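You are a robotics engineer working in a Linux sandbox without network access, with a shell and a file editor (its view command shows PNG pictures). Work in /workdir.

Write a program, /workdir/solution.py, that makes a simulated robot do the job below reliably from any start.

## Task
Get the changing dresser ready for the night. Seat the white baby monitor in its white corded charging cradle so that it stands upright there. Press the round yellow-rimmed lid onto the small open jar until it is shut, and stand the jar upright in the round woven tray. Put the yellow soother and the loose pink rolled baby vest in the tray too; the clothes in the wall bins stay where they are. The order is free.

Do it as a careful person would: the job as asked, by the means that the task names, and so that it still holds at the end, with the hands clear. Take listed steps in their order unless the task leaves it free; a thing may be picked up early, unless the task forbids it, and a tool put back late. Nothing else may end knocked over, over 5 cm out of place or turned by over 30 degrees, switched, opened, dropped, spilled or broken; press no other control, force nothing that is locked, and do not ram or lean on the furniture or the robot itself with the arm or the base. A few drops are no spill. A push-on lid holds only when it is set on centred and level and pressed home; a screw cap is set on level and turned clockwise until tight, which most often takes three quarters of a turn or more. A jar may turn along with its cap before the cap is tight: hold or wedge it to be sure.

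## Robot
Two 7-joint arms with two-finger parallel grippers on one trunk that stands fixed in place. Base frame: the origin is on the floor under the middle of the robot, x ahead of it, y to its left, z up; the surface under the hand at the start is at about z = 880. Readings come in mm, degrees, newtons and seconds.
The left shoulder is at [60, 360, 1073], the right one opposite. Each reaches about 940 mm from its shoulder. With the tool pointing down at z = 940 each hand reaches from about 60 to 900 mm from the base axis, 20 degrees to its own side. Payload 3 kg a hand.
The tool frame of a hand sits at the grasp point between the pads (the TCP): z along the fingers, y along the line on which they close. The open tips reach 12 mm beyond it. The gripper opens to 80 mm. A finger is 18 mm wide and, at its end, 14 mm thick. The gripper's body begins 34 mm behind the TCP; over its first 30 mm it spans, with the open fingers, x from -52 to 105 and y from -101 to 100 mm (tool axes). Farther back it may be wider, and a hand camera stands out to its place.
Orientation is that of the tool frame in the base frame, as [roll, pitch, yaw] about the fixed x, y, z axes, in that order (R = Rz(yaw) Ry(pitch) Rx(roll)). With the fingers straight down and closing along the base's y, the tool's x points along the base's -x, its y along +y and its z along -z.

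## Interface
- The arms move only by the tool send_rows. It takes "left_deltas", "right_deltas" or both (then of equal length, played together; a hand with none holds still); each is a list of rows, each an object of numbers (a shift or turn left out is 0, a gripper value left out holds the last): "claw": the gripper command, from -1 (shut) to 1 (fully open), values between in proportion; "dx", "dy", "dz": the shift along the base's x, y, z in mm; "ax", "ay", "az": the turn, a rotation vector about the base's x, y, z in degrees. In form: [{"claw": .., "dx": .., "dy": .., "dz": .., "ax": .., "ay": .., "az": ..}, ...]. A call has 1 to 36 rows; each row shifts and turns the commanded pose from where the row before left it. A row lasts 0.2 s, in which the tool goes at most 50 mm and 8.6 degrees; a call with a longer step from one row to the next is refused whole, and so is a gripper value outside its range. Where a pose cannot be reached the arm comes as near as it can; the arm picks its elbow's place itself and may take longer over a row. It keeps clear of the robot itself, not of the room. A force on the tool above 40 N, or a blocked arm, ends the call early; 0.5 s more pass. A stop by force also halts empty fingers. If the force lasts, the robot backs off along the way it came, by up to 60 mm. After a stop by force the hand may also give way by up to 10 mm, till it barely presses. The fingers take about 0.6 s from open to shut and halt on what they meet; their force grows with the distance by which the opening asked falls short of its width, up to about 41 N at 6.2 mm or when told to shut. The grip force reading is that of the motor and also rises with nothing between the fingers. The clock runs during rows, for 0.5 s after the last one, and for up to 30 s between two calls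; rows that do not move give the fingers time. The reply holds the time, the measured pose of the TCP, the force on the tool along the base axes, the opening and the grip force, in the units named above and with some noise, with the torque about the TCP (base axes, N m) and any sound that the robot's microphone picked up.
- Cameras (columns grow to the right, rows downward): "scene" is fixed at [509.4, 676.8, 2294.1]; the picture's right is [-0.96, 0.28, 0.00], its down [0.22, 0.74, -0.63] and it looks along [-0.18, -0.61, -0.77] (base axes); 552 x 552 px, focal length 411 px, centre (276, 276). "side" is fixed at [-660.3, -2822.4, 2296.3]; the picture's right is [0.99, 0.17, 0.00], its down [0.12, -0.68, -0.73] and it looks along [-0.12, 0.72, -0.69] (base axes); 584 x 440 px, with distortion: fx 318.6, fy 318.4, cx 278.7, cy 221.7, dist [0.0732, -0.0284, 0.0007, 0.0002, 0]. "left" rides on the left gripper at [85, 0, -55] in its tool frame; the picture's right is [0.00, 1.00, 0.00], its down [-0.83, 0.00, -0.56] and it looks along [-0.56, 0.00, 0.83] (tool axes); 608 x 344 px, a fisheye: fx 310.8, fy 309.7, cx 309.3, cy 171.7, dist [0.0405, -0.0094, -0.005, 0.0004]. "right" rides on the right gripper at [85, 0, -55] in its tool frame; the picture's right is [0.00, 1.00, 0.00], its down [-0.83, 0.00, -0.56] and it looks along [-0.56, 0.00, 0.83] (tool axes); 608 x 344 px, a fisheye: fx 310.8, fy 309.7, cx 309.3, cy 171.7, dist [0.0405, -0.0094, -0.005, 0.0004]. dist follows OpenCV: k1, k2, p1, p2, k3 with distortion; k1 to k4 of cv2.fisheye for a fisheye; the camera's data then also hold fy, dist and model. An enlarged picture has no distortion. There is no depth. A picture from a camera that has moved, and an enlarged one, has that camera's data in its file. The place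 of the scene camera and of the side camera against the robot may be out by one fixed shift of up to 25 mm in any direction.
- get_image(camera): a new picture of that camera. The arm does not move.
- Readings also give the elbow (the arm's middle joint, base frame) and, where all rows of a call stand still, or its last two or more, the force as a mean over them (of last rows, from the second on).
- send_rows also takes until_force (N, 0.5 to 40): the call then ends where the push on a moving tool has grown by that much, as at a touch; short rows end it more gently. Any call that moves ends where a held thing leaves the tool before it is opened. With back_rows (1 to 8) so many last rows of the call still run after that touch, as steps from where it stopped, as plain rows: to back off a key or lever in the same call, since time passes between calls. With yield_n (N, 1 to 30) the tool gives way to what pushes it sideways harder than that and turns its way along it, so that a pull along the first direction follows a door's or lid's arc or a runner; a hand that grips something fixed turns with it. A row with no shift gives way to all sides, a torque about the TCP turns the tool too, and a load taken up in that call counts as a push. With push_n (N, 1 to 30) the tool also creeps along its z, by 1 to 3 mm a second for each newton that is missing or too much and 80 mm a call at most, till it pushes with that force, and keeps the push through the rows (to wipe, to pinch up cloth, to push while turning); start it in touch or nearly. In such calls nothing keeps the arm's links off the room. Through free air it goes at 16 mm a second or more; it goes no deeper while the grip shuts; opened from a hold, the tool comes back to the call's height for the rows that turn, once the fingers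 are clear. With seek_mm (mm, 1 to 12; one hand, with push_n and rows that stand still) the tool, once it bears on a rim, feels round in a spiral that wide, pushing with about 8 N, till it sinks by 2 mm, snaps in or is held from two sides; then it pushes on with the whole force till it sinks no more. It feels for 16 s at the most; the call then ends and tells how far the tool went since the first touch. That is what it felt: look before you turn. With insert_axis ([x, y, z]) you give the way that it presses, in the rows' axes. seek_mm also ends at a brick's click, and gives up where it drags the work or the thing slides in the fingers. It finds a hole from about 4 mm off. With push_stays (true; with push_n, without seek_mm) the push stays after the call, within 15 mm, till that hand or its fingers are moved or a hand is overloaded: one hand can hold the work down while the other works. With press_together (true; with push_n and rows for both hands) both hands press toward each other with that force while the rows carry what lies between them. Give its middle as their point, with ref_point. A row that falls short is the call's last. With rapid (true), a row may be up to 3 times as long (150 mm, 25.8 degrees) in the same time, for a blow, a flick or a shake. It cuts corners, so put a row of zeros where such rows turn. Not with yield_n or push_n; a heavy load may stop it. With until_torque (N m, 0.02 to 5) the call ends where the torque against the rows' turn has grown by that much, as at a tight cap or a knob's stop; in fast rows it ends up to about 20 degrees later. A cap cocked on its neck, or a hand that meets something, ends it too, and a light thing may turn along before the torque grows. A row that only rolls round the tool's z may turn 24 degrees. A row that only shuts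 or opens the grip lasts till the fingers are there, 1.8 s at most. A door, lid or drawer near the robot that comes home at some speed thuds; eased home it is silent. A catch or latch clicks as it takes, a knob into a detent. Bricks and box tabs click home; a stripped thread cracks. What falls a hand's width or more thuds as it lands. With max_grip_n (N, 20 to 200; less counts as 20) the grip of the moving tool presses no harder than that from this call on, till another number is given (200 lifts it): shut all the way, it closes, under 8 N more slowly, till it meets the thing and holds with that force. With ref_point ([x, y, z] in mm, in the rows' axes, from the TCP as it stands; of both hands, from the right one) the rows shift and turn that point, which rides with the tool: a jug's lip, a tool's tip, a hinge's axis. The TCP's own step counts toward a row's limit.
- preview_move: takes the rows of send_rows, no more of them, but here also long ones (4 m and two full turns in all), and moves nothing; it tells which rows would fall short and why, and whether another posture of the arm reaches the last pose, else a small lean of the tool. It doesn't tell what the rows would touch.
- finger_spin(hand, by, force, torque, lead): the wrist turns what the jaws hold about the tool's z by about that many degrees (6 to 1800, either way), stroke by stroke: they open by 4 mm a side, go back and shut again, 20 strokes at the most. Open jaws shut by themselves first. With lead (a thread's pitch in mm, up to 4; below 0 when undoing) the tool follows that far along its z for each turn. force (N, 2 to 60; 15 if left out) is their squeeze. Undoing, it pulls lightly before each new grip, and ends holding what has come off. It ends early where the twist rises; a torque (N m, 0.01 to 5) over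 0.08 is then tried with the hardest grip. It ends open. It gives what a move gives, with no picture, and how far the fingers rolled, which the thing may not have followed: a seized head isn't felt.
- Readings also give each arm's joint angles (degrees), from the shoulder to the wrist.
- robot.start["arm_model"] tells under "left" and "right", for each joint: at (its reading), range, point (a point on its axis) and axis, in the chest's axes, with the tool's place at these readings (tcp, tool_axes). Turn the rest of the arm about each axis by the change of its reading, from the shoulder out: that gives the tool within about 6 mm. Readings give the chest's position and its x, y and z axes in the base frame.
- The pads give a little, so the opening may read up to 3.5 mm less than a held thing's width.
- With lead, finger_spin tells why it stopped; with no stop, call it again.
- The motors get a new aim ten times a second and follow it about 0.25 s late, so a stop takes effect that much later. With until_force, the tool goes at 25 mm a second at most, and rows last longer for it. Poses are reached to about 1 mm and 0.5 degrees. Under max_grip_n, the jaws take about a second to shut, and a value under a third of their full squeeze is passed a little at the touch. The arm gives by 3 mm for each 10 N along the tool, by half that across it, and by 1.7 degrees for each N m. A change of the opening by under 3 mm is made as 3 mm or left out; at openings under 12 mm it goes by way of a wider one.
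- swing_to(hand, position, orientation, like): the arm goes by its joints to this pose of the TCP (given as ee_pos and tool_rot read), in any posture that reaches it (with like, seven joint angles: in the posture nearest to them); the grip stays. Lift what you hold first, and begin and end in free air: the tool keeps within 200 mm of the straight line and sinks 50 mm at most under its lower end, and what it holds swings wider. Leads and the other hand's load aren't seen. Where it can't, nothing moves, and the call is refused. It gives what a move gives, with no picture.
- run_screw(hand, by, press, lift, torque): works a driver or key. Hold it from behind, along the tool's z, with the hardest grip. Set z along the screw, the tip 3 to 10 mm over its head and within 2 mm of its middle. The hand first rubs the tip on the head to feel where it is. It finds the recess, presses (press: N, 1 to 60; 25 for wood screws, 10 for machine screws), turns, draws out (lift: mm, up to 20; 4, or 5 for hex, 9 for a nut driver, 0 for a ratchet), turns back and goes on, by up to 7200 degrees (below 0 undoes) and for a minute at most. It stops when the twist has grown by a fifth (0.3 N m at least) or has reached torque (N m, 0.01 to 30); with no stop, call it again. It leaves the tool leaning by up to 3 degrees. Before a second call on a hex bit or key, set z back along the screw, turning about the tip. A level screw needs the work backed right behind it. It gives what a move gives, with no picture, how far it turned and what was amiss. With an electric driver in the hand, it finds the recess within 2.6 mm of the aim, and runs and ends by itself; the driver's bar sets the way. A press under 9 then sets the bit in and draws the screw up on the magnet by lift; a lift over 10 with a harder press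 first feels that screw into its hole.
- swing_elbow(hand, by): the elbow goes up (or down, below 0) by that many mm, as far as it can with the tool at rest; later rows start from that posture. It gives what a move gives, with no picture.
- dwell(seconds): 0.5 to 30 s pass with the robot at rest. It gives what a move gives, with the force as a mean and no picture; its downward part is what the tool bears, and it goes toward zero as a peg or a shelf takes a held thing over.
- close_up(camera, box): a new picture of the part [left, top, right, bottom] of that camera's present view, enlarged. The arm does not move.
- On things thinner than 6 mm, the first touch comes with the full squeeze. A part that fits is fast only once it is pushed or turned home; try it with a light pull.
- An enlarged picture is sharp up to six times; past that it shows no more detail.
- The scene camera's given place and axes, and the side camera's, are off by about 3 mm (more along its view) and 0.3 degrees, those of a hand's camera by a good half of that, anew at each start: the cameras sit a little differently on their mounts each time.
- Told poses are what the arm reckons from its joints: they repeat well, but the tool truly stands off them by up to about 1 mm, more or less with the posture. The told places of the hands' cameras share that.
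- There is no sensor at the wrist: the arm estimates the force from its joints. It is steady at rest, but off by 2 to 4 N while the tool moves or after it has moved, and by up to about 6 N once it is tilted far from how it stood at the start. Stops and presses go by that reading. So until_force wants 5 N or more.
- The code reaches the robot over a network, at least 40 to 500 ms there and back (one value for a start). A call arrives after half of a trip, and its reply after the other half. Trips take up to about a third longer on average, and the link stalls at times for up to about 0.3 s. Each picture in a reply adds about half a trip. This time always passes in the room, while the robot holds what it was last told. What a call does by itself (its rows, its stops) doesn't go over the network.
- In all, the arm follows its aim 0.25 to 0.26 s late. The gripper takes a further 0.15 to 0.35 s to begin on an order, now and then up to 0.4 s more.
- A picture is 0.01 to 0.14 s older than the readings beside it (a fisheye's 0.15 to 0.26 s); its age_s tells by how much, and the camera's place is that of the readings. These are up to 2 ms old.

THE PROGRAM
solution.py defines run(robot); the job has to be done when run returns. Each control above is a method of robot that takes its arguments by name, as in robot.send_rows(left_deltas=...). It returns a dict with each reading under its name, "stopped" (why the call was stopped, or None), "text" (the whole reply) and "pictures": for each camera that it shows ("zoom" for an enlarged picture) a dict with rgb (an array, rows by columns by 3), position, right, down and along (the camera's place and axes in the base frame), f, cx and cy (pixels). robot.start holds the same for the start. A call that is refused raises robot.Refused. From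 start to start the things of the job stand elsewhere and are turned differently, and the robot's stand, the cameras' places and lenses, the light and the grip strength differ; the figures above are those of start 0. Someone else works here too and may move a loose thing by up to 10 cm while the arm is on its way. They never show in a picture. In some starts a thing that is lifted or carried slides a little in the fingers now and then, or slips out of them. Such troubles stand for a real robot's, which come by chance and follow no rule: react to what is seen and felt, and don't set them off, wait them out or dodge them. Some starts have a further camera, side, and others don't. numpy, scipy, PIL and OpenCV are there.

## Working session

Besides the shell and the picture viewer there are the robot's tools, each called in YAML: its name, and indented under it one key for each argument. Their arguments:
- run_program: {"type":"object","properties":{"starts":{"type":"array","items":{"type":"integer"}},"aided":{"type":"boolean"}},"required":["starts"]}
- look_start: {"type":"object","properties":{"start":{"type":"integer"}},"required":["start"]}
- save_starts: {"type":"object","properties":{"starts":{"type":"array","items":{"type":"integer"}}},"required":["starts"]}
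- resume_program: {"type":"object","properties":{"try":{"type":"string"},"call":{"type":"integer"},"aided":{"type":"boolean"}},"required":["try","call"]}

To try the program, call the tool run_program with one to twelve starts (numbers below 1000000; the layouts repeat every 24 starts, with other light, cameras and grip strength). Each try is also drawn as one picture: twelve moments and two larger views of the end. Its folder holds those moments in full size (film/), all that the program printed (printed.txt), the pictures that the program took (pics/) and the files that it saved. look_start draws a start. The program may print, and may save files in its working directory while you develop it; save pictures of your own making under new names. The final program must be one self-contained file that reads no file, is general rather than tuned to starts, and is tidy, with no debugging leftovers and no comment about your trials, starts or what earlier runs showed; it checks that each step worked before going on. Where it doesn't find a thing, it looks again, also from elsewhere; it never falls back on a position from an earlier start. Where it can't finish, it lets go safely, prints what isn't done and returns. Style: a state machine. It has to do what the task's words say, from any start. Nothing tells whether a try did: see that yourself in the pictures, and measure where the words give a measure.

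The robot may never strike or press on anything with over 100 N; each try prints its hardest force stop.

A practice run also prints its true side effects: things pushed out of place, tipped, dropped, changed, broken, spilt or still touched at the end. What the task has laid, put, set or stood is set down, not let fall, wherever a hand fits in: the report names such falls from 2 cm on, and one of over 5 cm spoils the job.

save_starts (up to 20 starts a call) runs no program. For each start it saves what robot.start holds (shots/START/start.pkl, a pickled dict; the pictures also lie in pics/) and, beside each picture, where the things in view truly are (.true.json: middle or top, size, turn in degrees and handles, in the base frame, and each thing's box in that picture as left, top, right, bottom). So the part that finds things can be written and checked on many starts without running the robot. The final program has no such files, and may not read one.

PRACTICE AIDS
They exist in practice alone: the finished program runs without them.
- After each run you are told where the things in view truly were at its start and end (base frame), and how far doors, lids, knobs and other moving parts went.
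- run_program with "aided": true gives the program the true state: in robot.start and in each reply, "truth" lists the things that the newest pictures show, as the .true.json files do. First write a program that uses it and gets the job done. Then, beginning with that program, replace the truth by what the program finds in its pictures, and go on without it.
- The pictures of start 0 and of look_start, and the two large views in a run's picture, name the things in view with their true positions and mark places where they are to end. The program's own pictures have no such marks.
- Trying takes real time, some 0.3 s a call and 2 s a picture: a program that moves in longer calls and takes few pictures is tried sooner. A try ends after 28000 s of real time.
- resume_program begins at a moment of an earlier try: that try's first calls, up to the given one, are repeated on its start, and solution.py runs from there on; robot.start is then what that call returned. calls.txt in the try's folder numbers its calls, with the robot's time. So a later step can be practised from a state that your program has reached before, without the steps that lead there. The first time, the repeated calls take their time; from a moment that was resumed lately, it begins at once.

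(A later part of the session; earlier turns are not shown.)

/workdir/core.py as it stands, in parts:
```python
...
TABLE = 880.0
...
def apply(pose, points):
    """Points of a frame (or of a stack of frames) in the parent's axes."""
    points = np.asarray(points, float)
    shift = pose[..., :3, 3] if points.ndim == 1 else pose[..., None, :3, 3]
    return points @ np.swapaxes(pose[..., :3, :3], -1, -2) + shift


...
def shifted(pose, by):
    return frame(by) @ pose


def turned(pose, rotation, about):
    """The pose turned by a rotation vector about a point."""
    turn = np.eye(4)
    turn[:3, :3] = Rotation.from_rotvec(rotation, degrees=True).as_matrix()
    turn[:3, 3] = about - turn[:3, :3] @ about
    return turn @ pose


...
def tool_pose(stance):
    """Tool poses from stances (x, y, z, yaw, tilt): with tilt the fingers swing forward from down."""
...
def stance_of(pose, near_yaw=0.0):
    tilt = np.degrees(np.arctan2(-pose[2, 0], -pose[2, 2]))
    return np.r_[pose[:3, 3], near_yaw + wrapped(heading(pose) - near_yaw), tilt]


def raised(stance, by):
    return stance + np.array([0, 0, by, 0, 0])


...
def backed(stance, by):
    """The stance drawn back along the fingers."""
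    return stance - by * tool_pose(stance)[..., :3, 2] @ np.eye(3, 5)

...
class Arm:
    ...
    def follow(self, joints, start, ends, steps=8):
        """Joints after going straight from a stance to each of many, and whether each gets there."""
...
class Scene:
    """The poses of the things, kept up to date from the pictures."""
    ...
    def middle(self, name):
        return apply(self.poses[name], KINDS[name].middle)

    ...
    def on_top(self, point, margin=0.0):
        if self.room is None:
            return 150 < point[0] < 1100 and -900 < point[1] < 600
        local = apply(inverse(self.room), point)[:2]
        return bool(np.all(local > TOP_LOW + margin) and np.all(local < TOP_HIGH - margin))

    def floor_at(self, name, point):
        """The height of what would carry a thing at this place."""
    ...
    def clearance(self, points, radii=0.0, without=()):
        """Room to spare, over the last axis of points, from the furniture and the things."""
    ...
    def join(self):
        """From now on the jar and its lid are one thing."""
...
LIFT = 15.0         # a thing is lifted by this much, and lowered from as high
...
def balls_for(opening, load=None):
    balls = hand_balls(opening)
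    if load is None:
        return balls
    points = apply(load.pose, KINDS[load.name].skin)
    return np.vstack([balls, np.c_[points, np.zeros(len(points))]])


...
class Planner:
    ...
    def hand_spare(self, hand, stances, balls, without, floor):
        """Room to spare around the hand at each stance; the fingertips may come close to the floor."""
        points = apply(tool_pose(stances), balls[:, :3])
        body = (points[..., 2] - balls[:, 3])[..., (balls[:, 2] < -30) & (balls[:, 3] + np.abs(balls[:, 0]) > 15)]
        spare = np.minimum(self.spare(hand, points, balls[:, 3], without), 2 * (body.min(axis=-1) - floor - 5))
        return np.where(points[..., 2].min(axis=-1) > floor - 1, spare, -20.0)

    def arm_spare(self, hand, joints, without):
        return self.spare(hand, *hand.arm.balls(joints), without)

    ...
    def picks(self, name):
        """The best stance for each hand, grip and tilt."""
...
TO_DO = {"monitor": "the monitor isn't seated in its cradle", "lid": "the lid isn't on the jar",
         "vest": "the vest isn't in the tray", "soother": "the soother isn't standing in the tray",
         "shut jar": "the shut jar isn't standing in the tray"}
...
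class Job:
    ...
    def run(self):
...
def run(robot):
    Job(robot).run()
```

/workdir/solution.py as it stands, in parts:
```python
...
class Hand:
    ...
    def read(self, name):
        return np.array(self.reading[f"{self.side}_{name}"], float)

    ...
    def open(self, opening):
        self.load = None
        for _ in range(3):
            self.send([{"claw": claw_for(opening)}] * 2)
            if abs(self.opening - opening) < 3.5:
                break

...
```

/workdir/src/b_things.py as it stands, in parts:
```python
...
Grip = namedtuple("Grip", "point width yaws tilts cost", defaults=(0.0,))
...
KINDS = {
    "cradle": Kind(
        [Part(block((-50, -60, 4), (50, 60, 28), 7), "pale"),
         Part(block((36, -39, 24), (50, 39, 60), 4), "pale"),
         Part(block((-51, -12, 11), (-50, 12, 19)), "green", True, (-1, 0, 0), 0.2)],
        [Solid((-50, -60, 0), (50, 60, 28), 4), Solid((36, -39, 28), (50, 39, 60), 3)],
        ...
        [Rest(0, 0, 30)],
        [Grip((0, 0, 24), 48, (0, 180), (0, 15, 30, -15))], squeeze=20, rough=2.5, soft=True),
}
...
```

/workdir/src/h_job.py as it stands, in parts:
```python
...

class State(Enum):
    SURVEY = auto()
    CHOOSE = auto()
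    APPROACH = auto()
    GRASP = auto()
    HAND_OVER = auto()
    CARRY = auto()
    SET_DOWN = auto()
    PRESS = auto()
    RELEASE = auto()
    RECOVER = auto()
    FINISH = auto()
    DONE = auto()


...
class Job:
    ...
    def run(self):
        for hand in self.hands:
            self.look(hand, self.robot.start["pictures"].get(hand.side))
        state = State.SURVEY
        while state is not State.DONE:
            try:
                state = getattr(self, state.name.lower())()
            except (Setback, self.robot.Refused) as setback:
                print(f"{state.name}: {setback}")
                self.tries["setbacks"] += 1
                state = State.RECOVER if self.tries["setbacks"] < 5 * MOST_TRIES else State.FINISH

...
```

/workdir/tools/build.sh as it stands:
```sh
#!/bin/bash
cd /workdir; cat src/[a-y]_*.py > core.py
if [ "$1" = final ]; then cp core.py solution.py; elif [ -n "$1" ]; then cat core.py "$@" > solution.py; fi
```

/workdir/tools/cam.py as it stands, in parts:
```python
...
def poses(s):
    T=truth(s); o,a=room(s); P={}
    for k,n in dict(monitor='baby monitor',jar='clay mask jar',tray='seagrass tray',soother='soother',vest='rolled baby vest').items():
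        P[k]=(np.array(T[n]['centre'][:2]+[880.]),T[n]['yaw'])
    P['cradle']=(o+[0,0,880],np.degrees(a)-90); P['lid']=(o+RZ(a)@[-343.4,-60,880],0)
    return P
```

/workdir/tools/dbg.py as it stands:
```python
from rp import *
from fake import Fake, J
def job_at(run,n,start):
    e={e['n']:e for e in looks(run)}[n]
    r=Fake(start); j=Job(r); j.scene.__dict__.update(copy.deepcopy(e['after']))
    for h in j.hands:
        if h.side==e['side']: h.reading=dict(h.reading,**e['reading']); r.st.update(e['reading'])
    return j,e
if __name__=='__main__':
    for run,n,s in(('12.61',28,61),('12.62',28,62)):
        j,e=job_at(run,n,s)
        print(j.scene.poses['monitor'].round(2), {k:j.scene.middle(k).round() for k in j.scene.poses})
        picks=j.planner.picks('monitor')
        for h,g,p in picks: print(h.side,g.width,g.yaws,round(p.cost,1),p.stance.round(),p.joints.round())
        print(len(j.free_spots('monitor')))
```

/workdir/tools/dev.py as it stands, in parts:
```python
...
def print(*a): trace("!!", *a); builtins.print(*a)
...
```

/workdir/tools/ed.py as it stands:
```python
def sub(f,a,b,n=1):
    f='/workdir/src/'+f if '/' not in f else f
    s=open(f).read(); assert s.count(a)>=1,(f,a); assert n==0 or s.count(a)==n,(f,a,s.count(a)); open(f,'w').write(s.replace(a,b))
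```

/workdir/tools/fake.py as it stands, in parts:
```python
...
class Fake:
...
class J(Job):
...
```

```bash
cd /workdir && cat > /tmp/g.py <<'EOF'
import sys,json; sys.path.insert(0,'/workdir/tools')
from dbg import *
np.set_printoptions(precision=0,suppress=True,linewidth=200)
j,e=job_at('28.351',64,351); P=j.planner; sc=j.scene
print({k:sc.middle(k) for k in sc.poses})
for h,g,p in P.picks('vest'): print(h.side,round(p.cost,1),p.stance,p.joints)
pose=sc.poses['vest']
for h in j.hands:
  for yaw in (0,180):
    for tilt in (0,15,30,-15):
        st=stance_of(pose@tool_pose((0,0,24,yaw,tilt))); col=np.array([st,raised(st,LIFT),backed(st,30),backed(st,60)])
        a,ok=h.arm.follow(h.joints,h.stance,col[3:]); b,ok2=h.arm.follow(a,col[3:],col[:1],steps=2)
        print(h.side,st,P.hand_spare(h,col,balls_for(80),('vest',),880),ok,ok2,b[0],P.arm_spare(h,b,('vest',)))
print(j.hands[1].arm.low,j.hands[1].arm.high)
EOF
OMP_NUM_THREADS=1 timeout 300 python3 /tmp/g.py; grep -h "MOVE vest" runs/*start{15,63,327}/trace.txt
```

```text
{'cradle': array([638., 209., 896.]), 'soother': array([ 595., -308.,  888.]), 'tray': array([ 567., -336.,  904.]), 'monitor': array([344., 291., 936.]), 'vest': array([ 327., -316.,  902.]), 'shut jar': array([509.,  75., 904.])}
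left [ 327. -316.  904.   96.   -0.] [ 6. 13.  4. -6.] [False] [False] [130.  71. -72.  98.  71.  71. 113.] [-84.]
left [ 327. -316.  904.   96.   15.] [ -0.   6.  -5. -23.] [False] [False] [  93.   96. -131.   76.  109.  134.  111.] [53.]
left [ 327. -316.  904.   96.   30.] [-3.  6. 13.  2.] [False] [False] [-86. -96.  25.  76. 110. 146. 115.] [44.]
left [ 327. -316.  904.   96.  -15.] [-0. 15. 23. 38.] [False] [False] [131.  66. -73.  95.  78.  64. 113.] [-100.]
left [ 327. -316.  904.  -84.   -0.] [ 6. 13.  4. -6.] [ True] [ True] [ 49.  45.  26.  81. -21.  59.  -4.] [26.]
left [ 327. -316.  904.  -84.   15.] [-0. 15. 23. 38.] [ True] [ True] [ 46.  39.  25.  96. -19.  35.  -5.] [52.]
left [ 327. -316.  904.  -84.   30.] [-1.  7. 20. 40.] [ True] [ True] [ 45.  37.  24. 107. -15.  11.  -9.] [73.]
left [ 327. -316.  904.  -84.  -15.] [ -0.   6.  -5. -23.] [ True] [ True] [ 56.  58.  26.  55. -24.  86.  -5.] [4.]
right [ 327. -316.  904.   96.   -0.] [ 6. 16. 20. 35.] [ True] [False] [ 69. -88. -80. 171. -80.  90. -36.] [100.]
right [ 327. -316.  904.   96.   15.] [-0. 15. 16. 31.] [ True] [False] [ 60. -96. -87. 170. -77.  86. -46.] [100.]
right [ 327. -316.  904.   96.   30.] [-3.  6. 13. 26.] [ True] [ True] [ 51. -91. -93. 170. -68.  74. -59.] [100.]
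right [ 327. -316.  904.   96.  -15.] [-0. 15. 23. 38.] [ True] [ True] [ 71. -57. -66. 171. -70.  74. -32.] [100.]
right [ 327. -316.  904.  -84.   -0.] [ 6. 16. 20. 35.] [ True] [False] [-50. -88.  80. 171.  79.  89.  42.] [100.]
right [ 327. -316.  904.  -84.   15.] [-0. 15. 23. 38.] [ True] [ True] [-40. -80.  83. 171.  69.  73.  56.] [100.]
right [ 327. -316.  904.  -84.   30.] [-1.  7. 20. 40.] [ True] [ True] [-34. -68.  85. 171.  51.  57.  74.] [100.]
right [ 327. -316.  904.  -84.  -15.] [-0. 15. 16. 31.] [False] [False] [-59. -75.  73. 170.  79.  90.  33.] [100.]
[-164.  -99. -164.    6. -164.  -33. -209.] [164.  99. 164. 174. 164. 179. 119.]
  MOVE vest left cost 5.8 w48 [326 -315 904 -85 -0] -> [551 -263 910 -65 0]  cpu0.1
  MOVE vest right cost 7.8 w48 [325 -315 904 96 -15] -> [566 -413 910 96 -15]  cpu1.3
```

```bash
cd /workdir && cat > /tmp/e14.py <<'EOF'
import sys; sys.path.insert(0,'/workdir/tools')
from ed import sub
sub('b_things.py','''        [Grip((0, 0, 24), 48, (0, 180), (0, 15, 30, -15))], squeeze=20, rough=2.5, soft=True),''','''        [Grip((0, 0, 24), 48, (0, 180), (0, 15, 30, -15)), Grip((0, 0, 31), 48, (0, 180), (0, 15, 30, -15), 1.5),
         Grip((0, 0, 27), 68, (90, -90), (0, 15, -15), 4.0)],
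        squeeze=20, rough=2.5, soft=True),''')
EOF
python3 /tmp/e14.py && tools/build.sh && cat > tools/fm.py <<'EOF'
"""Monte Carlo of the planner: jittered layouts, one thing shifted by up to 100 mm.  fm.py FIRST LAST [shift]"""
import io,contextlib,traceback
from fake import *
def make(seed,shift):
    rng=np.random.default_rng(seed); r=Fake(seed%24); W=r.world; note=''
    for n in W: W[n]=shifted(turned(W[n],(0,0,rng.normal()*(0.7 if n=='cradle' else 3)),apply(W[n],KINDS[n].middle)),(*rng.normal(size=2)*2,0))
    if shift:
        n=['monitor','jar','lid','soother','vest'][seed//24%5]; sc=Scene(); sc.poses=W; sc.lost=set()
        for _ in range(200):
            a=rng.uniform(0,2*np.pi); d=rng.uniform(40,100); P=shifted(turned(W[n],(0,0,rng.uniform(-30,30)),W[n][:3,3]),(d*np.cos(a),d*np.sin(a),0))
            if sc.on_top(P[:3,3],45) and sc.floor_at(n,P[:3,3])==TABLE and sc.clearance(apply(P,KINDS[n].skin)[None],without=(n,))[0]>14: W[n]=P; note=f'{n}->{P[:2,3].round()}'; break
    return r,note
if __name__=='__main__':
    a,b,shift=map(int,sys.argv[1:4])
    for seed in range(a,b):
        r,note=make(seed,shift); j=r.job=J(r); o=io.StringIO(); t=time.time()
        with contextlib.redirect_stdout(o):
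            try: j.run()
            except Exception: print('CRASH:',traceback.format_exc())
        L=o.getvalue().splitlines(); bad=[l for l in L if ':' in l or 'noroute' in l]
        print(seed,seed%24,note,'FAIL' if any('Not done' in l or 'CRASH' in l for l in L) else 'ok',f'{r.t:.0f}s cpu{time.time()-t:.0f}',' | '.join(bad)[:200],flush=True)
        if len(sys.argv)>4: print('\n'.join(L))
EOF
cd tools; export OMP_NUM_THREADS=1; (timeout 3000 python3 fm.py 0 60 1 > /tmp/m1.txt 2>&1 &  timeout 3000 python3 fm.py 60 120 1 > /tmp/m2.txt 2>&1; wait); grep -v "ok.*cpu[0-9]* $" /tmp/m1.txt /tmp/m2.txt
```

```text
Still running in the background as job /tmp/bash_jobs.1000/c5de024f7ed9 (pid 7133).
```

```bash
cd /workdir && cat tools/f.sh; awk '/MOVE monitor/{p=1} p' runs/028_start332/trace.txt | tools/f.sh monito | cut -c1-170 | head -100
```

```text
#!/bin/bash
# f.sh THING : filter a trace on stdin, keeping only this thing in the looks
python3 -c "
import sys,re
for l in sys.stdin:
    l=l.rstrip()
    if 'preview' in l: continue
    if ' look ' in l:
        p=l.split(' | '); l=' | '.join([p[0]]+[x for x in p[1:] if re.search(sys.argv[1],x) or 'LOST' in x])
    l=re.sub(r' F\[[^]]*\]| uf-|send_rows |stopped in row|\(\w+ hand\): ','',l)
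    if len(sys.argv)<3: l=re.sub(r' J\[[^]]*\]','',l)
    print(l[:200])
" "$@"
  MOVE monitor left cost 3.0 w34 [549 230 976 -117 25] -> [665 225 1004 -88 25]  cpu0.2
APPROACH
  #8 t15 l n19 [559.9 252.6 1030.1 -117.3 25.2] w68.0 g0.0
  #9 look l | monito s0.84v1.0 e[-0.1 -0.8]
  #10 t18 l n8 uf8 [553.8 242.9 1002.7 -117.8 24.9] w68.0 g0.0
  #11 look l | monito s0.86v0.9 e[-0.1 -0.9]
  #12 t21 l n8 uf8 [547.6 231.1 975.7 -118.3 25.0] w68.0 g0.2
  #13 look l | monito s0.93v0.7 e[0.2 -1.1]
GRASP
  #14 t23 l n1 [547.7 231.1 975.8 -118.3 25.0] w34.0 g32.1
  #15 t24 l n2 [547.7 231.1 975.8 -118.3 25.0] w34.0 g31.7
  #16 t26 l n4 [547.9 231.2 990.8 -118.3 25.0] w34.0 g31.6
  #17 look l | *monito s0.97v0.6 e[0.7 -0.1 1.5] in[31.5 0.0 89.3]
CARRY
  #19 t28 l n4 [547.3 231.2 1016.8 -118.3 25.3] w24.1 g0.1  4 the held thing left the tool
!! CARRY: the monitor slipped from the fingers
RECOVER
  #20 t30 l n2 [547.3 231.2 1016.9 -118.3 25.2] w68.2 g0.1
  #21 t32 l n6 [553.4 242.6 1043.6 -118.3 25.2] w68.2 g0.1
SURVEY
  #23 t36 l n19 [297.0 172.6 1220.8 2.2 -7.9] w80.0 g0.1
  #24 look l | monito s0.79v0.6 @[532 225 953]y-35 e[-11.6 -2.7]
CHOOSE
  MOVE monitor left cost 3.1 w34 [539 234 992 -125 26] -> [666 224 1004 -87 25]  cpu0.2
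APPROACH
  #26 t43 l n20 [552.6 255.5 1045.7 -124.9 25.8] w68.0 g0.1
  #27 look l | monito s0.83v1.0 @[544 227 936]y-31 e[0.3 -0.7] | soothe s0.26v0.7 LOST
!! APPROACH: the monitor has moved
RECOVER
  #28 t46 l n2 [552.5 255.5 1045.8 -124.9 25.8] w68.0 g0.0
SURVEY
  #30 t51 l n20 [295.1 170.6 1220.6 2.5 -8.2] w80.0 g0.0
  #31 look l | monito s0.79v0.7 e[0.3 -0.7]
CHOOSE
  MOVE monitor left cost 3.1 w34 [550 236 976 -121 25] -> [666 224 1004 -87 25]  cpu0.2
APPROACH
  #33 t57 l n20 [563.1 257.4 1030.0 -121.5 24.9] w68.0 g0.0
  #34 look l | monito s0.82v1.0 e[0.4 -0.6] | soothe s0.24v0.6 LOST
  #35 t60 l n8 uf8 [556.6 246.0 1002.8 -121.5 24.9] w68.0 g0.0
  #36 look l | monito s0.88v0.9 e[0.5 -0.5] | soothe s0.23v0.4 LOST
  #37 t63 l n8 uf8 [550.1 236.1 976.0 -121.5 24.9] w68.0 g0.0
  #38 look l | monito s0.94v0.7 e[0.2 -0.9] | soothe s0.10v0.2 LOST
GRASP
  #39 t65 l n1 [550.1 236.2 976.0 -121.5 24.9] w34.0 g32.2
  #40 t66 l n2 [550.1 236.2 976.0 -121.5 24.9] w34.0 g31.9
  #41 t68 l n4 [549.5 236.1 991.5 -121.5 24.9] w34.0 g32.3
  #42 look l | *monito s0.97v0.6 e[0.2 -0.3 1.8] in[30.8 0.1 90.1] | soothe s0.09v0.2 LOST
CARRY
  #44 t71 l n4 [549.6 236.2 1016.0 -121.4 24.9] w8.8 g31.6  4 the held thing left the tool
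!! CARRY: the monitor slipped from the fingers
RECOVER
  #45 t72 l n2 [549.6 236.3 1016.0 -121.4 24.9] w68.0 g0.0
  #46 t74 l n5 [556.2 247.4 1043.1 -121.4 24.9] w68.0 g0.1
SURVEY
  #48 t79 l n20 [297.1 169.5 1219.4 2.2 -7.9] w80.0 g0.0
  #49 look l | monito s0.80v0.6 @[553 242 936]y-32 e[0.6 -0.5]
CHOOSE
  MOVE monitor left cost 3.1 w34 [558 251 976 -122 25] -> [666 224 1004 -87 25]  cpu0.2
APPROACH
  #51 t86 l n20 [570.7 272.1 1030.6 -121.8 24.9] w68.0 g0.0
  #52 look l | monito s0.83v1.0 e[0.2 -0.5] | soothe s0.25v0.6 LOST
  #53 t89 l n9 uf8 [565.2 261.7 1004.1 -123.3 25.0] w68.0 g0.0
  #54 look l | monito s0.87v0.9 e[0.3 -0.7] | soothe s0.22v0.6 LOST
  #55 t92 l n9 uf8 [557.9 250.3 975.6 -123.8 25.0] w68.0 g0.1
  #56 look l | monito s0.95v0.7 e[0.2 -0.8] | soothe s0.20v0.4 LOST
GRASP
  #57 t95 l n1 [558.0 250.4 975.6 -123.8 25.0] w34.0 g31.7
  #58 t96 l n2 [558.0 250.4 975.6 -123.8 25.0] w34.0 g32.4
  #59 t98 l n4 [558.4 250.5 990.8 -123.8 25.0] w34.0 g31.6
  #60 look l | *monito s0.96v0.8 e[0.4 -0.3 3.9] in[40.1 0.1 99.3] | soothe s0.07v0.2 LOST
CARRY
  #61 t100 l n5 [558.5 250.9 1002.4 -123.7 25.0] w34.0 g31.8
  #62 look l | *monito s0.96v0.7 e[0.6 -0.3 4.8] in[40.1 0.4 98.9] | soothe s0.09v0.3 LOST
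  #64 t102 l n4 [558.1 250.8 1029.1 -123.8 25.0] w34.0 g31.6
  #65 look l | *monito s0.96v0.7 e[0.3 -0.1 4.4] in[40.6 0.3 98.7] | soothe s0.12v0.3 LOST
  #66 t104 l n4 [593.7 241.0 1029.8 -111.9 25.7] w34.0 g31.5
  #67 look l | *monito s0.96v0.8 e[0.2 0.2 4.2]T1 in[40.9 0.3 98.6] | soothe s0.00v0.0 LOST
  #68 t107 l n4 [629.3 232.4 1029.4 -100.3 25.7] w34.0 g31.3
  #69 look l | *monito s0.95v0.6 e[0.7 0.1 4.6]T1 in[40.4 -0.0 99.1] | soothe s0.16v0.8 LOST
  #70 t109 l n4 [664.3 223.3 1028.9 -88.6 26.4] w34.0 g31.7
  #71 look l | *monito s0.97v0.5 e[0.5 0.5 4.3]T1 in[39.9 0.1 99.1] | soothe s0.19v0.8 LOST
SET_DOWN
  #72 t112 l n20 uf6 [664.4 223.4 1019.4 -88.6 26.3] w34.0 g31.7  7 TOUCH
RELEASE
  #73 t113 l n2 [664.3 223.3 1019.4 -88.6 26.3] w68.0 g0.1
  #74 t115 l n6 [663.2 245.1 1064.5 -88.6 26.3] w68.0 g0.0
  #75 look l | monito s0.76v0.6 e[0.1 -0.1] | soothe s0.21v0.9 LOST
SURVEY
  #77 t122 l n23 [295.0 171.1 1220.2 2.5 -7.8] w80.0 g0.1
  #78 look l | monito s0.66v0.3 e[0.1 -0.1]
  #79 t124 swing_elb l n0 [295.3 171.5 1220.1 2.5 -7.8] w80.0 g0.1
CHOOSE
  MOVE vest right cost 4.5 w48 [407 -253 904 -44 15] -> [648 -135 910 16 15]  cpu1.5
APPROACH
  #81 t128 l n9 [249.3 469.3 1229.5 0.2 -0.2] w80.0 g0.0
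  #83 t132 r n11 [395.6 -241.8 962.8 -44.5 15.0] w80.0 g0.0
  #84 look r
  #85 t135 r n9 uf8 [400.7 -244.7 932.1 -45.0 15.0] w80.0 g0.0
  #86 look r
  #87 t137 r n8 uf8 [405.7 -251.0 904.5 -44.4 15.0] w80.0 g0.3
```

```bash
cd /workdir && wc -l /tmp/m1.txt /tmp/m2.txt; cat /tmp/m1.txt /tmp/m2.txt | grep -c FAIL; cat /tmp/m1.txt /tmp/m2.txt | awk '{for(i=1;i<=NF;i++) if($i ~ /^[0-9]+s$/) print $i+0, $0}' | sort -n | tail -8; cat /tmp/bash_jobs.1000/c5de024f7ed9/stderr | head
```

```text
  60 /tmp/m1.txt
  60 /tmp/m2.txt
 120 total
0
215 49 1 lid->[312. 192.] ok 215s cpu21 
219 97 1 vest->[405. -57.] ok 219s cpu27 
222 25 1 jar->[591. 148.] ok 222s cpu24 
233 1 1 monitor->[616.   5.] ok 233s cpu31 
247 65 17 lid->[572. 255.] ok 247s cpu20 
248 41 17 jar->[784. 274.] ok 248s cpu24 
252 89 17 soother->[485.  28.] ok 252s cpu21 
259 113 17 vest->[ 567. -135.] ok 259s cpu23 
```

```bash
cd /workdir && cat > /tmp/vest.py <<'EOF'

import os
_S = int(os.getcwd().split("start")[-1]) if "start" in os.getcwd() else -1
print("cwd", os.getcwd())
if _S != 351:
    KINDS["vest"].grips = [KINDS["vest"].grips[1 if _S % 2 else 2]]
    for _k in list(TO_DO):
        if _k != "vest": del TO_DO[_k]
EOF
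tools/build.sh tools/dev.py /tmp/vest.py; grep -n "cwd\|getcwd\|_start" tools/tip.py tools/drop.py | head
```

```text
tools/tip.py:4:START = int(os.getcwd().split("start")[-1]) if "start" in os.getcwd() else 0
tools/drop.py:4:START = int(os.getcwd().split("start")[-1]) if "start" in os.getcwd() else int(os.environ.get("START", 0))
```

run_program:
  starts: [351,2,4,6,3,5]
  aided: true

```text
start 351: the program ran to its end; ended at 208 s after 161 calls; force stops 0; side effects: none; picture: runs/029_start351/film.png
truly, at the start (base frame, mm): baby monitor middle [346.0, 290.0, 951.0], turned 64.0 degrees; monitor cradle seat top [641.0, 208.0, 908.0], turned -87.0 degrees; shaver charger middle [-1566.0, -2451.0, 875.0], turned 93.0 degrees; clay mask jar middle [510.0, 74.0, 905.0], turned 148.0 degrees; seagrass tray middle [569.0, -336.0, 904.0], turned -83.0 degrees; soother middle [394.0, -1.0, 895.0], turned 71.0 degrees; rolled baby vest middle [328.0, -318.0, 902.0], turned 7.0 degrees; week rack thursday bin middle [711.0, -279.0, 1194.0], turned to -0.0 degrees (shut 0.0, open 48.0); week rack monday bin middle [691.0, 117.0, 1194.0], turned to -0.0 degrees (shut 0.0, open 48.0); rolled baby leggings middle [731.0, -305.0, 1178.0], turned -87.0 degrees; week rack friday bin middle [718.0, -411.0, 1194.0], turned to -0.0 degrees (shut 0.0, open 48.0); week rack wednesday bin middle [705.0, -147.0, 1194.0], turned to -0.0 degrees (shut 0.0, open 48.0); rolled baby leggings middle [710.0, 90.0, 1178.0], turned -87.0 degrees; week rack tuesday bin middle [698.0, -15.0, 1194.0], turned to -0.0 degrees (shut 0.0, open 48.0); lid middle [302.0, 130.0, 885.0], turned 3.0 degrees; stacking rings middle [705.0, -399.0, 1447.0], turned -87.0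 degrees
truly, at the end (base frame, mm): baby monitor middle [639.0, 208.0, 979.0], turned -87.0 degrees; monitor cradle seat top [641.0, 208.0, 908.0], turned -87.0 degrees; shaver charger middle [-1566.0, -2451.0, 875.0], turned 93.0 degrees; clay mask jar middle [494.0, -306.0, 911.0], turned 48.0 degrees; seagrass tray middle [569.0, -336.0, 904.0], turned -83.0 degrees; soother middle [567.0, -258.0, 901.0], turned 72.0 degrees; rolled baby vest middle [596.0, -364.0, 908.0], turned 126.0 degrees; rolled used nappy middle [364.0, -627.0, 905.0], turned 33.0 degrees; rolled used nappy middle [454.0, -623.0, 905.0], turned 3.0 degrees; lid middle [494.0, -306.0, 934.0], turned -117.0 degrees
truly, parts that move: week rack thursday bin turns from 0 (shut) to 48 (open) degrees: -0 at the start, -0 to -0 on the way, -0 at the end; week rack monday bin turns from 0 (shut) to 48 (open) degrees: -0 at the start, -0 to -0 on the way, -0 at the end; week rack friday bin turns from 0 (shut) to 48 (open) degrees: -0 at the start, -0 to -0 on the way, -0 at the end; week rack wednesday bin turns from 0 (shut) to 48 (open) degrees: -0 at the start, -0 to -0 on the way, -0 at the end; week rack tuesday bin turns from 0 (shut) to 48 (open) degrees: -0 at the start, -0 to -0 on the way, -0 at the end; changing dresser nappy drawer slides from 0 (shut) to 340 (open) mm: 0 at the start, 0 to 0 on the way, 0 at the end; changing dresser cream drawer slides from 0 (shut) to 340 (open) mm: 0 at the start, 0 to 0 on the way, 0 at the end; week rack saturday bin turns from 0 (shut) to 48 (open) degrees: -0 at the start, -0 to -0 on the way, -0 at the end
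cwd /workdir/runs/029_start351
tries {} pics 59 cpu 24

start 2: the program ran to its end; ended at 60 s after 39 calls; force stops 0; side effects: none; picture: runs/029_start2/film.png
truly, at the start (base frame, mm): baby monitor middle [454.0, 183.0, 951.0], turned -137.0 degrees; monitor cradle seat top [703.0, 94.0, 908.0], turned -96.0 degrees; shaver charger middle [-1889.0, -2192.0, 875.0], turned 84.0 degrees; clay mask jar middle [567.0, 52.0, 905.0], turned 76.0 degrees; seagrass tray middle [641.0, -276.0, 904.0], turned 69.0 degrees; soother middle [360.0, -124.0, 895.0], turned -177.0 degrees; rolled baby vest middle [329.0, -323.0, 902.0], turned -175.0 degrees; monitor cradle middle [703.0, 94.0, 910.0], turned -96.0 degrees; lid middle [356.0, 70.0, 885.0], turned -6.0 degrees; monitor cradle plug middle [830.0, 171.0, 1000.0], turned -96.0 degrees; week rack thursday bin middle [697.0, -398.0, 1194.0], turned to -0.0 degrees (shut 0.0, open 48.0); monitor cradle cord middle [791.0, 151.0, 904.0]; week rack friday bin middle [684.0, -529.0, 1194.0], turned to -0.0 degrees (shut 0.0, open 48.0); teddy bear middle [734.0, 81.0, 1503.0], turned -96.0 degrees; tissue box middle [693.0, -317.0, 1464.0], turned -96.0 degrees
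truly, at the end (base frame, mm): baby monitor middle [454.0, 183.0, 951.0], turned -137.0 degrees; monitor cradle seat top [703.0, 94.0, 908.0], turned -96.0 degrees; shaver charger middle [-1889.0, -2192.0, 875.0], turned 84.0 degrees; clay mask jar middle [567.0, 52.0, 905.0], turned 76.0 degrees; seagrass tray middle [641.0, -276.0, 904.0], turned 69.0 degrees; soother middle [360.0, -124.0, 895.0], turned -177.0 degrees; rolled baby vest middle [639.0, -278.0, 908.0], turned -16.0 degrees; rolled used nappy middle [300.0, -689.0, 905.0], turned 24.0 degrees; rolled used nappy middle [390.0, -698.0, 905.0], turned -6.0 degrees; week rack friday bin middle [684.0, -529.0, 1194.0], turned to -0.0 degrees (shut 0.0, open 48.0)
truly, parts that move: week rack thursday bin turns from 0 (shut) to 48 (open) degrees: -0 at the start, -0 to -0 on the way, -0 at the end; week rack friday bin turns from 0 (shut) to 48 (open) degrees: -0 at the start, -0 to -0 on the way, -0 at the end; changing dresser nappy drawer slides from 0 (shut) to 340 (open) mm: 0 at the start, 0 to 0 on the way, 0 at the end; week rack saturday bin turns from 0 (shut) to 48 (open) degrees: -0 at the start, -0 to -0 on the way, -0 at the end
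cwd /workdir/runs/029_start2
tries {} pics 14 cpu 8

start 4: the program ran to its end; ended at 48 s after 38 calls; force stops 0; side effects: none; picture: runs/029_start4/film.png
truly, at the start (base frame, mm): baby monitor middle [459.0, -15.0, 951.0], turned -48.0 degrees; monitor cradle seat top [682.0, 143.0, 908.0], turned -95.0 degrees; shaver charger middle [-1872.0, -2184.0, 875.0], turned 85.0 degrees; clay mask jar middle [361.0, 209.0, 905.0], turned 102.0 degrees; seagrass tray middle [517.0, -381.0, 904.0], turned 174.0 degrees; soother middle [346.0, 22.0, 895.0], turned 79.0 degrees; rolled baby vest middle [378.0, -168.0, 902.0], turned -83.0 degrees; week rack monday bin middle [718.0, 45.0, 1194.0], turned to -0.0 degrees (shut 0.0, open 48.0); rolled baby leggings middle [734.0, 16.0, 1178.0], turned -95.0 degrees; week rack wednesday bin middle [696.0, -218.0, 1194.0], turned to -0.0 degrees (shut 0.0, open 48.0); rolled baby leggings middle [711.0, -247.0, 1178.0], turned -95.0 degrees; week rack tuesday bin middle [707.0, -86.0, 1194.0], turned to -0.0 degrees (shut 0.0, open 48.0); week rack thursday bin middle [684.0, -349.0, 1194.0], turned to -0.0 degrees (shut 0.0, open 48.0); rolled baby vest middle [716.0, -192.0, 1178.0], turned -95.0 degrees; rolled baby leggings middle [723.0, -115.0, 1178.0], turned -95.0 degrees; teddy bear middle [713.0, 130.0, 1503.0], turned -95.0 degrees
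truly, at the end (base frame, mm): baby monitor middle [459.0, -15.0, 951.0], turned -48.0 degrees; monitor cradle seat top [682.0, 143.0, 908.0], turned -95.0 degrees; shaver charger middle [-1872.0, -2184.0, 875.0], turned 85.0 degrees; clay mask jar middle [361.0, 209.0, 905.0], turned 102.0 degrees; seagrass tray middle [517.0, -381.0, 904.0], turned 174.0 degrees; soother middle [346.0, 22.0, 895.0], turned 79.0 degrees; rolled baby vest middle [540.0, -351.0, 908.0], turned -146.0 degrees; rolled used nappy middle [292.0, -646.0, 905.0], turned 25.0 degrees; rolled used nappy middle [382.0, -654.0, 905.0], turned -5.0 degrees; week rack friday bin middle [673.0, -481.0, 1194.0], turned to -0.0 degrees (shut 0.0, open 48.0); week rack saturday bin middle [661.0, -612.0, 1194.0], turned to -0.0 degrees (shut 0.0, open 48.0); stacking rings middle [661.0, -468.0, 1447.0], turned -95.0 degrees; blue ring middle [661.0, -468.0, 1404.0], turned -95.0 degrees
truly, parts that move: week rack monday bin turns from 0 (shut) to 48 (open) degrees: -0 at the start, -0 to -0 on the way, -0 at the end; week rack wednesday bin turns from 0 (shut) to 48 (open) degrees: -0 at the start, -0 to -0 on the way, -0 at the end; week rack tuesday bin turns from 0 (shut) to 48 (open) degrees: -0 at the start, -0 to -0 on the way, -0 at the end; week rack thursday bin turns from 0 (shut) to 48 (open) degrees: -0 at the start, -0 to -0 on the way, -0 at the end; week rack friday bin turns from 0 (shut) to 48 (open) degrees: -0 at the start, -0 to -0 on the way, -0 at the end; week rack saturday bin turns from 0 (shut) to 48 (open) degrees: -0 at the start, -0 to -0 on the way, -0 at the end; changing dresser nappy drawer slides from 0 (shut) to 340 (open) mm: 0 at the start, 0 to 0 on the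 way, 0 at the end; changing dresser cream drawer slides from 0 (shut) to 340 (open) mm: 0 at the start, 0 to 0 on the way, 0 at the end
cwd /workdir/runs/029_start4
tries {} pics 13 cpu 5

start 6: the program ran to its end; ended at 50 s after 39 calls; force stops 0; side effects: none; picture: runs/029_start6/film.png
truly, at the start (base frame, mm): baby monitor middle [600.0, 31.0, 951.0], turned -99.0 degrees; monitor cradle seat top [690.0, 108.0, 908.0], turned -94.0 degrees; shaver charger middle [-1840.0, -2246.0, 875.0], turned 86.0 degrees; clay mask jar middle [381.0, 182.0, 905.0], turned -12.0 degrees; seagrass tray middle [479.0, -431.0, 904.0], turned 1.0 degrees; soother middle [552.0, -49.0, 895.0], turned -134.0 degrees; rolled baby vest middle [457.0, -155.0, 902.0], turned 102.0 degrees; lid middle [343.0, 75.0, 885.0], turned -4.0 degrees; week rack monday bin middle [727.0, 11.0, 1194.0], turned to -0.0 degrees (shut 0.0, open 48.0); week rack wednesday bin middle [707.0, -252.0, 1194.0], turned to -0.0 degrees (shut 0.0, open 48.0); rolled baby leggings middle [723.0, -281.0, 1178.0], turned -94.0 degrees; week rack thursday bin middle [697.0, -384.0, 1194.0], turned to -0.0 degrees (shut 0.0, open 48.0); rolled baby leggings middle [743.0, -18.0, 1178.0], turned -94.0 degrees; week rack tuesday bin middle [717.0, -120.0, 1194.0], turned to -0.0 degrees (shut 0.0, open 48.0); monitor cradle middle [690.0, 108.0, 910.0], turned -94.0 degrees; rolled baby leggings middle [733.0, -149.0, 1178.0], turned -94.0 degrees
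truly, at the end (base frame, mm): baby monitor middle [600.0, 31.0, 951.0], turned -99.0 degrees; monitor cradle seat top [690.0, 108.0, 908.0], turned -94.0 degrees; shaver charger middle [-1840.0, -2246.0, 875.0], turned 86.0 degrees; clay mask jar middle [381.0, 182.0, 905.0], turned -12.0 degrees; seagrass tray middle [479.0, -431.0, 904.0], turned 1.0 degrees; soother middle [552.0, -49.0, 895.0], turned -134.0 degrees; rolled baby vest middle [517.0, -430.0, 908.0], turned -1.0 degrees; rolled used nappy middle [308.0, -685.0, 905.0], turned 26.0 degrees; rolled used nappy middle [398.0, -692.0, 905.0], turned -4.0 degrees; week rack friday bin middle [687.0, -515.0, 1194.0], turned to -0.0 degrees (shut 0.0, open 48.0)
truly, parts that move: week rack monday bin turns from 0 (shut) to 48 (open) degrees: -0 at the start, -0 to -0 on the way, -0 at the end; week rack wednesday bin turns from 0 (shut) to 48 (open) degrees: -0 at the start, -0 to -0 on the way, -0 at the end; week rack thursday bin turns from 0 (shut) to 48 (open) degrees: -0 at the start, -0 to -0 on the way, -0 at the end; week rack tuesday bin turns from 0 (shut) to 48 (open) degrees: -0 at the start, -0 to -0 on the way, -0 at the end; week rack friday bin turns from 0 (shut) to 48 (open) degrees: -0 at the start, -0 to -0 on the way, -0 at the end; changing dresser nappy drawer slides from 0 (shut) to 340 (open) mm: 0 at the start, 0 to 0 on the way, 0 at the end; week rack saturday bin turns from 0 (shut) to 48 (open) degrees: -0 at the start, -0 to -0 on the way, -0 at the end
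cwd /workdir/runs/029_start6
tries {} pics 14 cpu 6

start 3: the program ran to its end; ended at 56 s after 40 calls; force stops 0; side effects: none; picture: runs/029_start3/film.png
truly, at the start (base frame, mm): baby monitor middle [483.0, 251.0, 951.0], turned -148.0 degrees; monitor cradle seat top [679.0, 181.0, 908.0], turned -93.0 degrees; shaver charger middle [-1776.0, -2251.0, 875.0], turned 87.0 degrees; clay mask jar middle [342.0, 230.0, 905.0], turned 73.0 degrees; seagrass tray middle [613.0, -188.0, 904.0], turned -166.0 degrees; soother middle [275.0, -191.0, 895.0], turned -148.0 degrees; rolled baby vest middle [301.0, -66.0, 902.0], turned -146.0 degrees; week rack thursday bin middle [701.0, -311.0, 1194.0], turned to -0.0 degrees (shut 0.0, open 48.0); rolled baby vest middle [721.0, -284.0, 1178.0], turned -93.0 degrees; week rack wednesday bin middle [707.0, -179.0, 1194.0], turned to -0.0 degrees (shut 0.0, open 48.0); rolled baby leggings middle [724.0, -207.0, 1178.0], turned -93.0 degrees; rolled baby leggings middle [718.0, -339.0, 1178.0], turned -93.0 degrees; rolled baby vest middle [727.0, -152.0, 1178.0], turned -93.0 degrees; rolled baby vest middle [715.0, -416.0, 1178.0], turned -93.0 degrees; week rack friday bin middle [696.0, -442.0, 1194.0], turned to -0.0 degrees (shut 0.0, open 48.0); rolled baby leggings middle [730.0, -75.0, 1178.0], turned -93.0 degrees
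truly, at the end (base frame, mm): baby monitor middle [483.0, 251.0, 951.0], turned -148.0 degrees; monitor cradle seat top [679.0, 181.0, 908.0], turned -93.0 degrees; shaver charger middle [-1776.0, -2251.0, 875.0], turned 87.0 degrees; clay mask jar middle [342.0, 230.0, 905.0], turned 73.0 degrees; seagrass tray middle [613.0, -188.0, 904.0], turned -166.0 degrees; soother middle [275.0, -191.0, 895.0], turned -148.0 degrees; rolled baby vest middle [611.0, -228.0, 908.0], turned 73.0 degrees; rolled used nappy middle [322.0, -624.0, 905.0], turned 27.0 degrees; rolled used nappy middle [412.0, -628.0, 905.0], turned -3.0 degrees; week rack friday bin middle [696.0, -442.0, 1194.0], turned to -0.0 degrees (shut 0.0, open 48.0)
truly, parts that move: week rack thursday bin turns from 0 (shut) to 48 (open) degrees: -0 at the start, -0 to -0 on the way, -0 at the end; week rack wednesday bin turns from 0 (shut) to 48 (open) degrees: -0 at the start, -0 to -0 on the way, -0 at the end; week rack friday bin turns from 0 (shut) to 48 (open) degrees: -0 at the start, -0 to -0 on the way, -0 at the end; week rack monday bin turns from 0 (shut) to 48 (open) degrees: -0 at the start, -0 to -0 on the way, -0 at the end; week rack tuesday bin turns from 0 (shut) to 48 (open) degrees: -0 at the start, -0 to -0 on the way, -0 at the end; changing dresser nappy drawer slides from 0 (shut) to 340 (open) mm: 0 at the start, 0 to 0 on the way, 0 at the end
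cwd /workdir/runs/029_start3
tries {} pics 14 cpu 9

start 5: the program ran to its end; ended at 57 s after 39 calls; force stops 0; side effects: none; picture: runs/029_start5/film.png
truly, at the start (base frame, mm): baby monitor middle [352.0, -145.0, 951.0], turned -112.0 degrees; monitor cradle seat top [757.0, 163.0, 908.0], turned -95.0 degrees; clay mask jar middle [650.0, 239.0, 905.0], turned -36.0 degrees; seagrass tray middle [663.0, -400.0, 904.0], turned 79.0 degrees; soother middle [494.0, 204.0, 895.0], turned -77.0 degrees; rolled baby vest middle [461.0, -117.0, 902.0], turned -98.0 degrees; week rack thursday bin middle [758.0, -329.0, 1194.0], turned to -0.0 degrees (shut 0.0, open 48.0); rolled baby leggings middle [774.0, -358.0, 1178.0], turned -95.0 degrees; rolled baby vest middle [779.0, -303.0, 1178.0], turned -95.0 degrees; week rack friday bin middle [746.0, -460.0, 1194.0], turned to -0.0 degrees (shut 0.0, open 48.0); rolled baby leggings middle [785.0, -227.0, 1178.0], turned -95.0 degrees; week rack monday bin middle [794.0, 65.0, 1194.0], turned to -0.0 degrees (shut 0.0, open 48.0); week rack wednesday bin middle [770.0, -197.0, 1194.0], turned to -0.0 degrees (shut 0.0, open 48.0); rolled baby leggings middle [809.0, 36.0, 1178.0], turned -95.0 degrees; rolled baby vest middle [790.0, -172.0, 1178.0], turned -95.0 degrees; week rack saturday bin middle [734.0, -592.0, 1194.0], turned to -0.0 degrees (shut 0.0, open 48.0)
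truly, at the end (base frame, mm): baby monitor middle [352.0, -145.0, 951.0], turned -112.0 degrees; monitor cradle seat top [757.0, 163.0, 908.0], turned -95.0 degrees; clay mask jar middle [650.0, 239.0, 905.0], turned -36.0 degrees; seagrass tray middle [663.0, -400.0, 904.0], turned 79.0 degrees; soother middle [494.0, 204.0, 895.0], turned -77.0 degrees; rolled baby vest middle [632.0, -327.0, 908.0], turned -157.0 degrees; rolled used nappy middle [365.0, -625.0, 905.0], turned 25.0 degrees; rolled used nappy middle [454.0, -633.0, 905.0], turned -5.0 degrees
truly, parts that move: week rack thursday bin turns from 0 (shut) to 48 (open) degrees: -0 at the start, -0 to -0 on the way, -0 at the end; week rack friday bin turns from 0 (shut) to 48 (open) degrees: -0 at the start, -0 to -0 on the way, -0 at the end; week rack monday bin turns from 0 (shut) to 48 (open) degrees: -0 at the start, -0 to -0 on the way, -0 at the end; week rack wednesday bin turns from 0 (shut) to 48 (open) degrees: -0 at the start, -0 to -0 on the way, -0 at the end; week rack saturday bin turns from 0 (shut) to 48 (open) degrees: -0 at the start, -0 to -0 on the way, -0 at the end; week rack tuesday bin turns from 0 (shut) to 48 (open) degrees: -0 at the start, -0 to -0 on the way, -0 at the end; changing dresser nappy drawer slides from 0 (shut) to 340 (open) mm: 0 at the start, 0 to 0 on the way, 0 at the end
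cwd /workdir/runs/029_start5
tries {} pics 14 cpu 8
```

```bash
cd /workdir/tools; export OMP_NUM_THREADS=1; (timeout 5000 python3 fm.py 120 240 1 > /tmp/m1.txt 2>&1 &  timeout 5000 python3 fm.py 240 360 1 > /tmp/m2.txt 2>&1; wait); grep -v "ok.*cpu[0-9]* $" /tmp/m1.txt /tmp/m2.txt; true
```

```text
Still running in the background as job /tmp/bash_jobs.1000/b619f4680aff (pid 7591).
```

```bash
cd /workdir && tools/build.sh final && awk 'length>120{print FILENAME":"FNR": "length}' solution.py; python3 -m pyflakes solution.py 2>&1 | head; python3 - <<'EOF'
import ast,re,collections
src=open('/workdir/solution.py').read(); t=ast.parse(src)
names=[n.name for n in ast.walk(t) if isinstance(n,(ast.FunctionDef,ast.ClassDef))]
names+=[x.id for n in t.body if isinstance(n,ast.Assign) for tg in n.targets for x in ast.walk(tg) if isinstance(x,ast.Name)]
names+=[a.asname or a.name for n in t.body if isinstance(n,(ast.Import,ast.ImportFrom)) for a in n.names]
names+=[n.attr for n in ast.walk(t) if isinstance(n,ast.Attribute) and isinstance(n.ctx,ast.Store)]
print([n for n in set(names) if len(re.findall(r'\b'+n+r'\b',src))<2])
print([(n.name,n.end_lineno-n.lineno) for n in ast.walk(t) if isinstance(n,ast.FunctionDef) and n.end_lineno-n.lineno>30])
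L=src.split('\n')
for i,l in enumerate(L):
    if l.startswith('# ----'): print(i+1,len(l),repr(L[i-3][-30:]),repr(L[i-2]),repr(L[i-1]),l[-30:])
EOF
grep -n -i "truth\|trial\|start [0-9]\|debug\|open(\"" solution.py
```

```text
python3.13: No module named pyflakes
['release', 'choose', 'hand_over', 'recover', 'finish', 'survey', 'set_down', 'approach']
[('find_edges', 41), ('route', 46), ('carry', 34)]
24 93 'UP = np.array([0.0, 0.0, 1.0])' '' '' --------------------- geometry
131 99 'awn back along the fingers."""' '    return stance - by * tool_pose(stance)[..., :3, 2] @ np.eye(3, 5)' '' ------ the things and the room
295 93 ']' '' '' ----------------------- vision
567 97 '                yield pixel' '' '' ------------- the robot's body
663 94 'oints[:, 2]), 35, MOST_TWIST))' '' '' ------------ what stands where
900 94 ' {"jar", "lid"} | {"shut jar"}' '' '' -------------------- the hands
1071 92 '.pose) @ sighting.pose)[:3, 3]' '' '' --------------------- planning
1291 96 'ST, abs(hand.joints[2]) + 20))' '' '' ------------ the state machine
```

```bash
cd /workdir && cat > /tmp/e15.py <<'EOF'
import sys,re,glob; sys.path.insert(0,'/workdir/tools')
from ed import sub
for f in sorted(glob.glob('/workdir/src/[a-y]_*.py')):
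    s=open(f).read()
    s=re.sub(r'^# -+ (.*)$',lambda m:'# '+'-'*(97-len(m[1]))+' '+m[1],s,flags=re.M)
    s=s.strip('\n')+'\n'
    if 'a_head' not in f: s='\n\n'+s
    open(f,'w').write(s)
sub('h_job.py','''class State(Enum):
    SURVEY''','''class State(Enum):
    """Each thing takes one round from SURVEY to RELEASE; a setback in any state leads to RECOVER."""

    SURVEY''')
sub('h_job.py','''        state = State.SURVEY
        while state is not State.DONE:
            try:
                state = getattr(self, state.name.lower())()
''','''        steps = {State.SURVEY: self.survey, State.CHOOSE: self.choose, State.APPROACH: self.approach,
                 State.GRASP: self.grasp, State.HAND_OVER: self.hand_over, State.CARRY: self.carry,
                 State.SET_DOWN: self.set_down, State.PRESS: self.press, State.RELEASE: self.release,
                 State.RECOVER: self.recover, State.FINISH: self.finish}
        state = State.SURVEY
        while state is not State.DONE:
            try:
                state = steps[state]()
''')
EOF
python3 /tmp/e15.py; tools/build.sh final; python3 -c "
import ast;ast.parse(open('/workdir/solution.py').read())"; sed -n 583,596p solution.py
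```

```text
HAND_BALLS = np.vstack(
    [np.c_[points, np.zeros(len(points))]
     for points in [shell(low, high, 26) for low, high in HAND_BOXES] + [np.array(CAMERA_CORNERS)]]
    + [[(0, 0, z, 47) for z in (-130, -170, -210, -245)], [(0, 55, -142, 36)]])
# Balls that cover the bulge on the left forearm's inner side: from the wrist along the 5th and 6th axis, and radius.
BULGE_BALLS = np.array([(0, -85, 52), (75, -90, 40), (150, -65, 42)], float)

# The right arm while it is parked, as the left one has to keep clear of it: its column and its hand.
PARKING = np.array([250.0, 470.0, 1230.0, 0.0, 0.0])
PARKED_ARM = [cylinder(110, 700, 1190, 15, 60, -360), Solid((-150, -575, 1215), (300, -365, 1600), 15)]


def pads(opening):
    """The dark finger pads as a thing to fit, in the tool frame."""
```

```bash
cd /workdir && python3 - <<'EOF'
import sys; sys.path.insert(0,'/workdir/tools')
from ed import sub
sub('d_body.py','''# The right arm while it is parked, as the left one has to keep clear of it: its column and its hand.
PARKING = np.array([250.0, 470.0, 1230.0, 0.0, 0.0])
''','''PARKING = np.array([250.0, 470.0, 1230.0, 0.0, 0.0])     # stance of the left hand while the right one works
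# The right arm while it is parked, as the left one has to keep clear of it: its column and its hand.
''')
EOF
tools/build.sh final; sleep 560; cat /tmp/m1.txt /tmp/m2.txt | wc -l;  grep -v "ok.*cpu[0-9]* $" /tmp/m1.txt /tmp/m2.txt
```

```text
221
/tmp/m1.txt:162 18 jar->[508. 329.] ok 247s cpu23 CARRY: the monitor can't be brought to its place
/tmp/m1.txt:166 22 jar->[464. 377.] ok 226s cpu12 CARRY: the monitor can't be brought to its place
/tmp/m2.txt:256 16 monitor->[511.  86.] ok 214s cpu20    noroute right [ 404. -222. 1220.    5.   -8.] [610.  83. 959.  33. -15.] [100.  16.] | APPROACH: there is no clear way
/tmp/m2.txt:265 1 jar->[507. 139.] ok 241s cpu31 CARRY: the monitor can't be brought to its place
/tmp/m2.txt:286 22 jar->[496. 302.] ok 191s cpu23 CARRY: the shut jar can't be brought to its place
```

```bash
cd /workdir && cat /tmp/m1.txt /tmp/m2.txt | grep -c FAIL; cat /tmp/m1.txt /tmp/m2.txt | wc -l; tools/build.sh final; tail -4 solution.py; md5sum solution.py; cp solution.py /tmp/final_v1.py
```

```text
0
240


def run(robot):
    Job(robot).run()
ba13a69107c7aff3e76e752bc3521b21  solution.py
```

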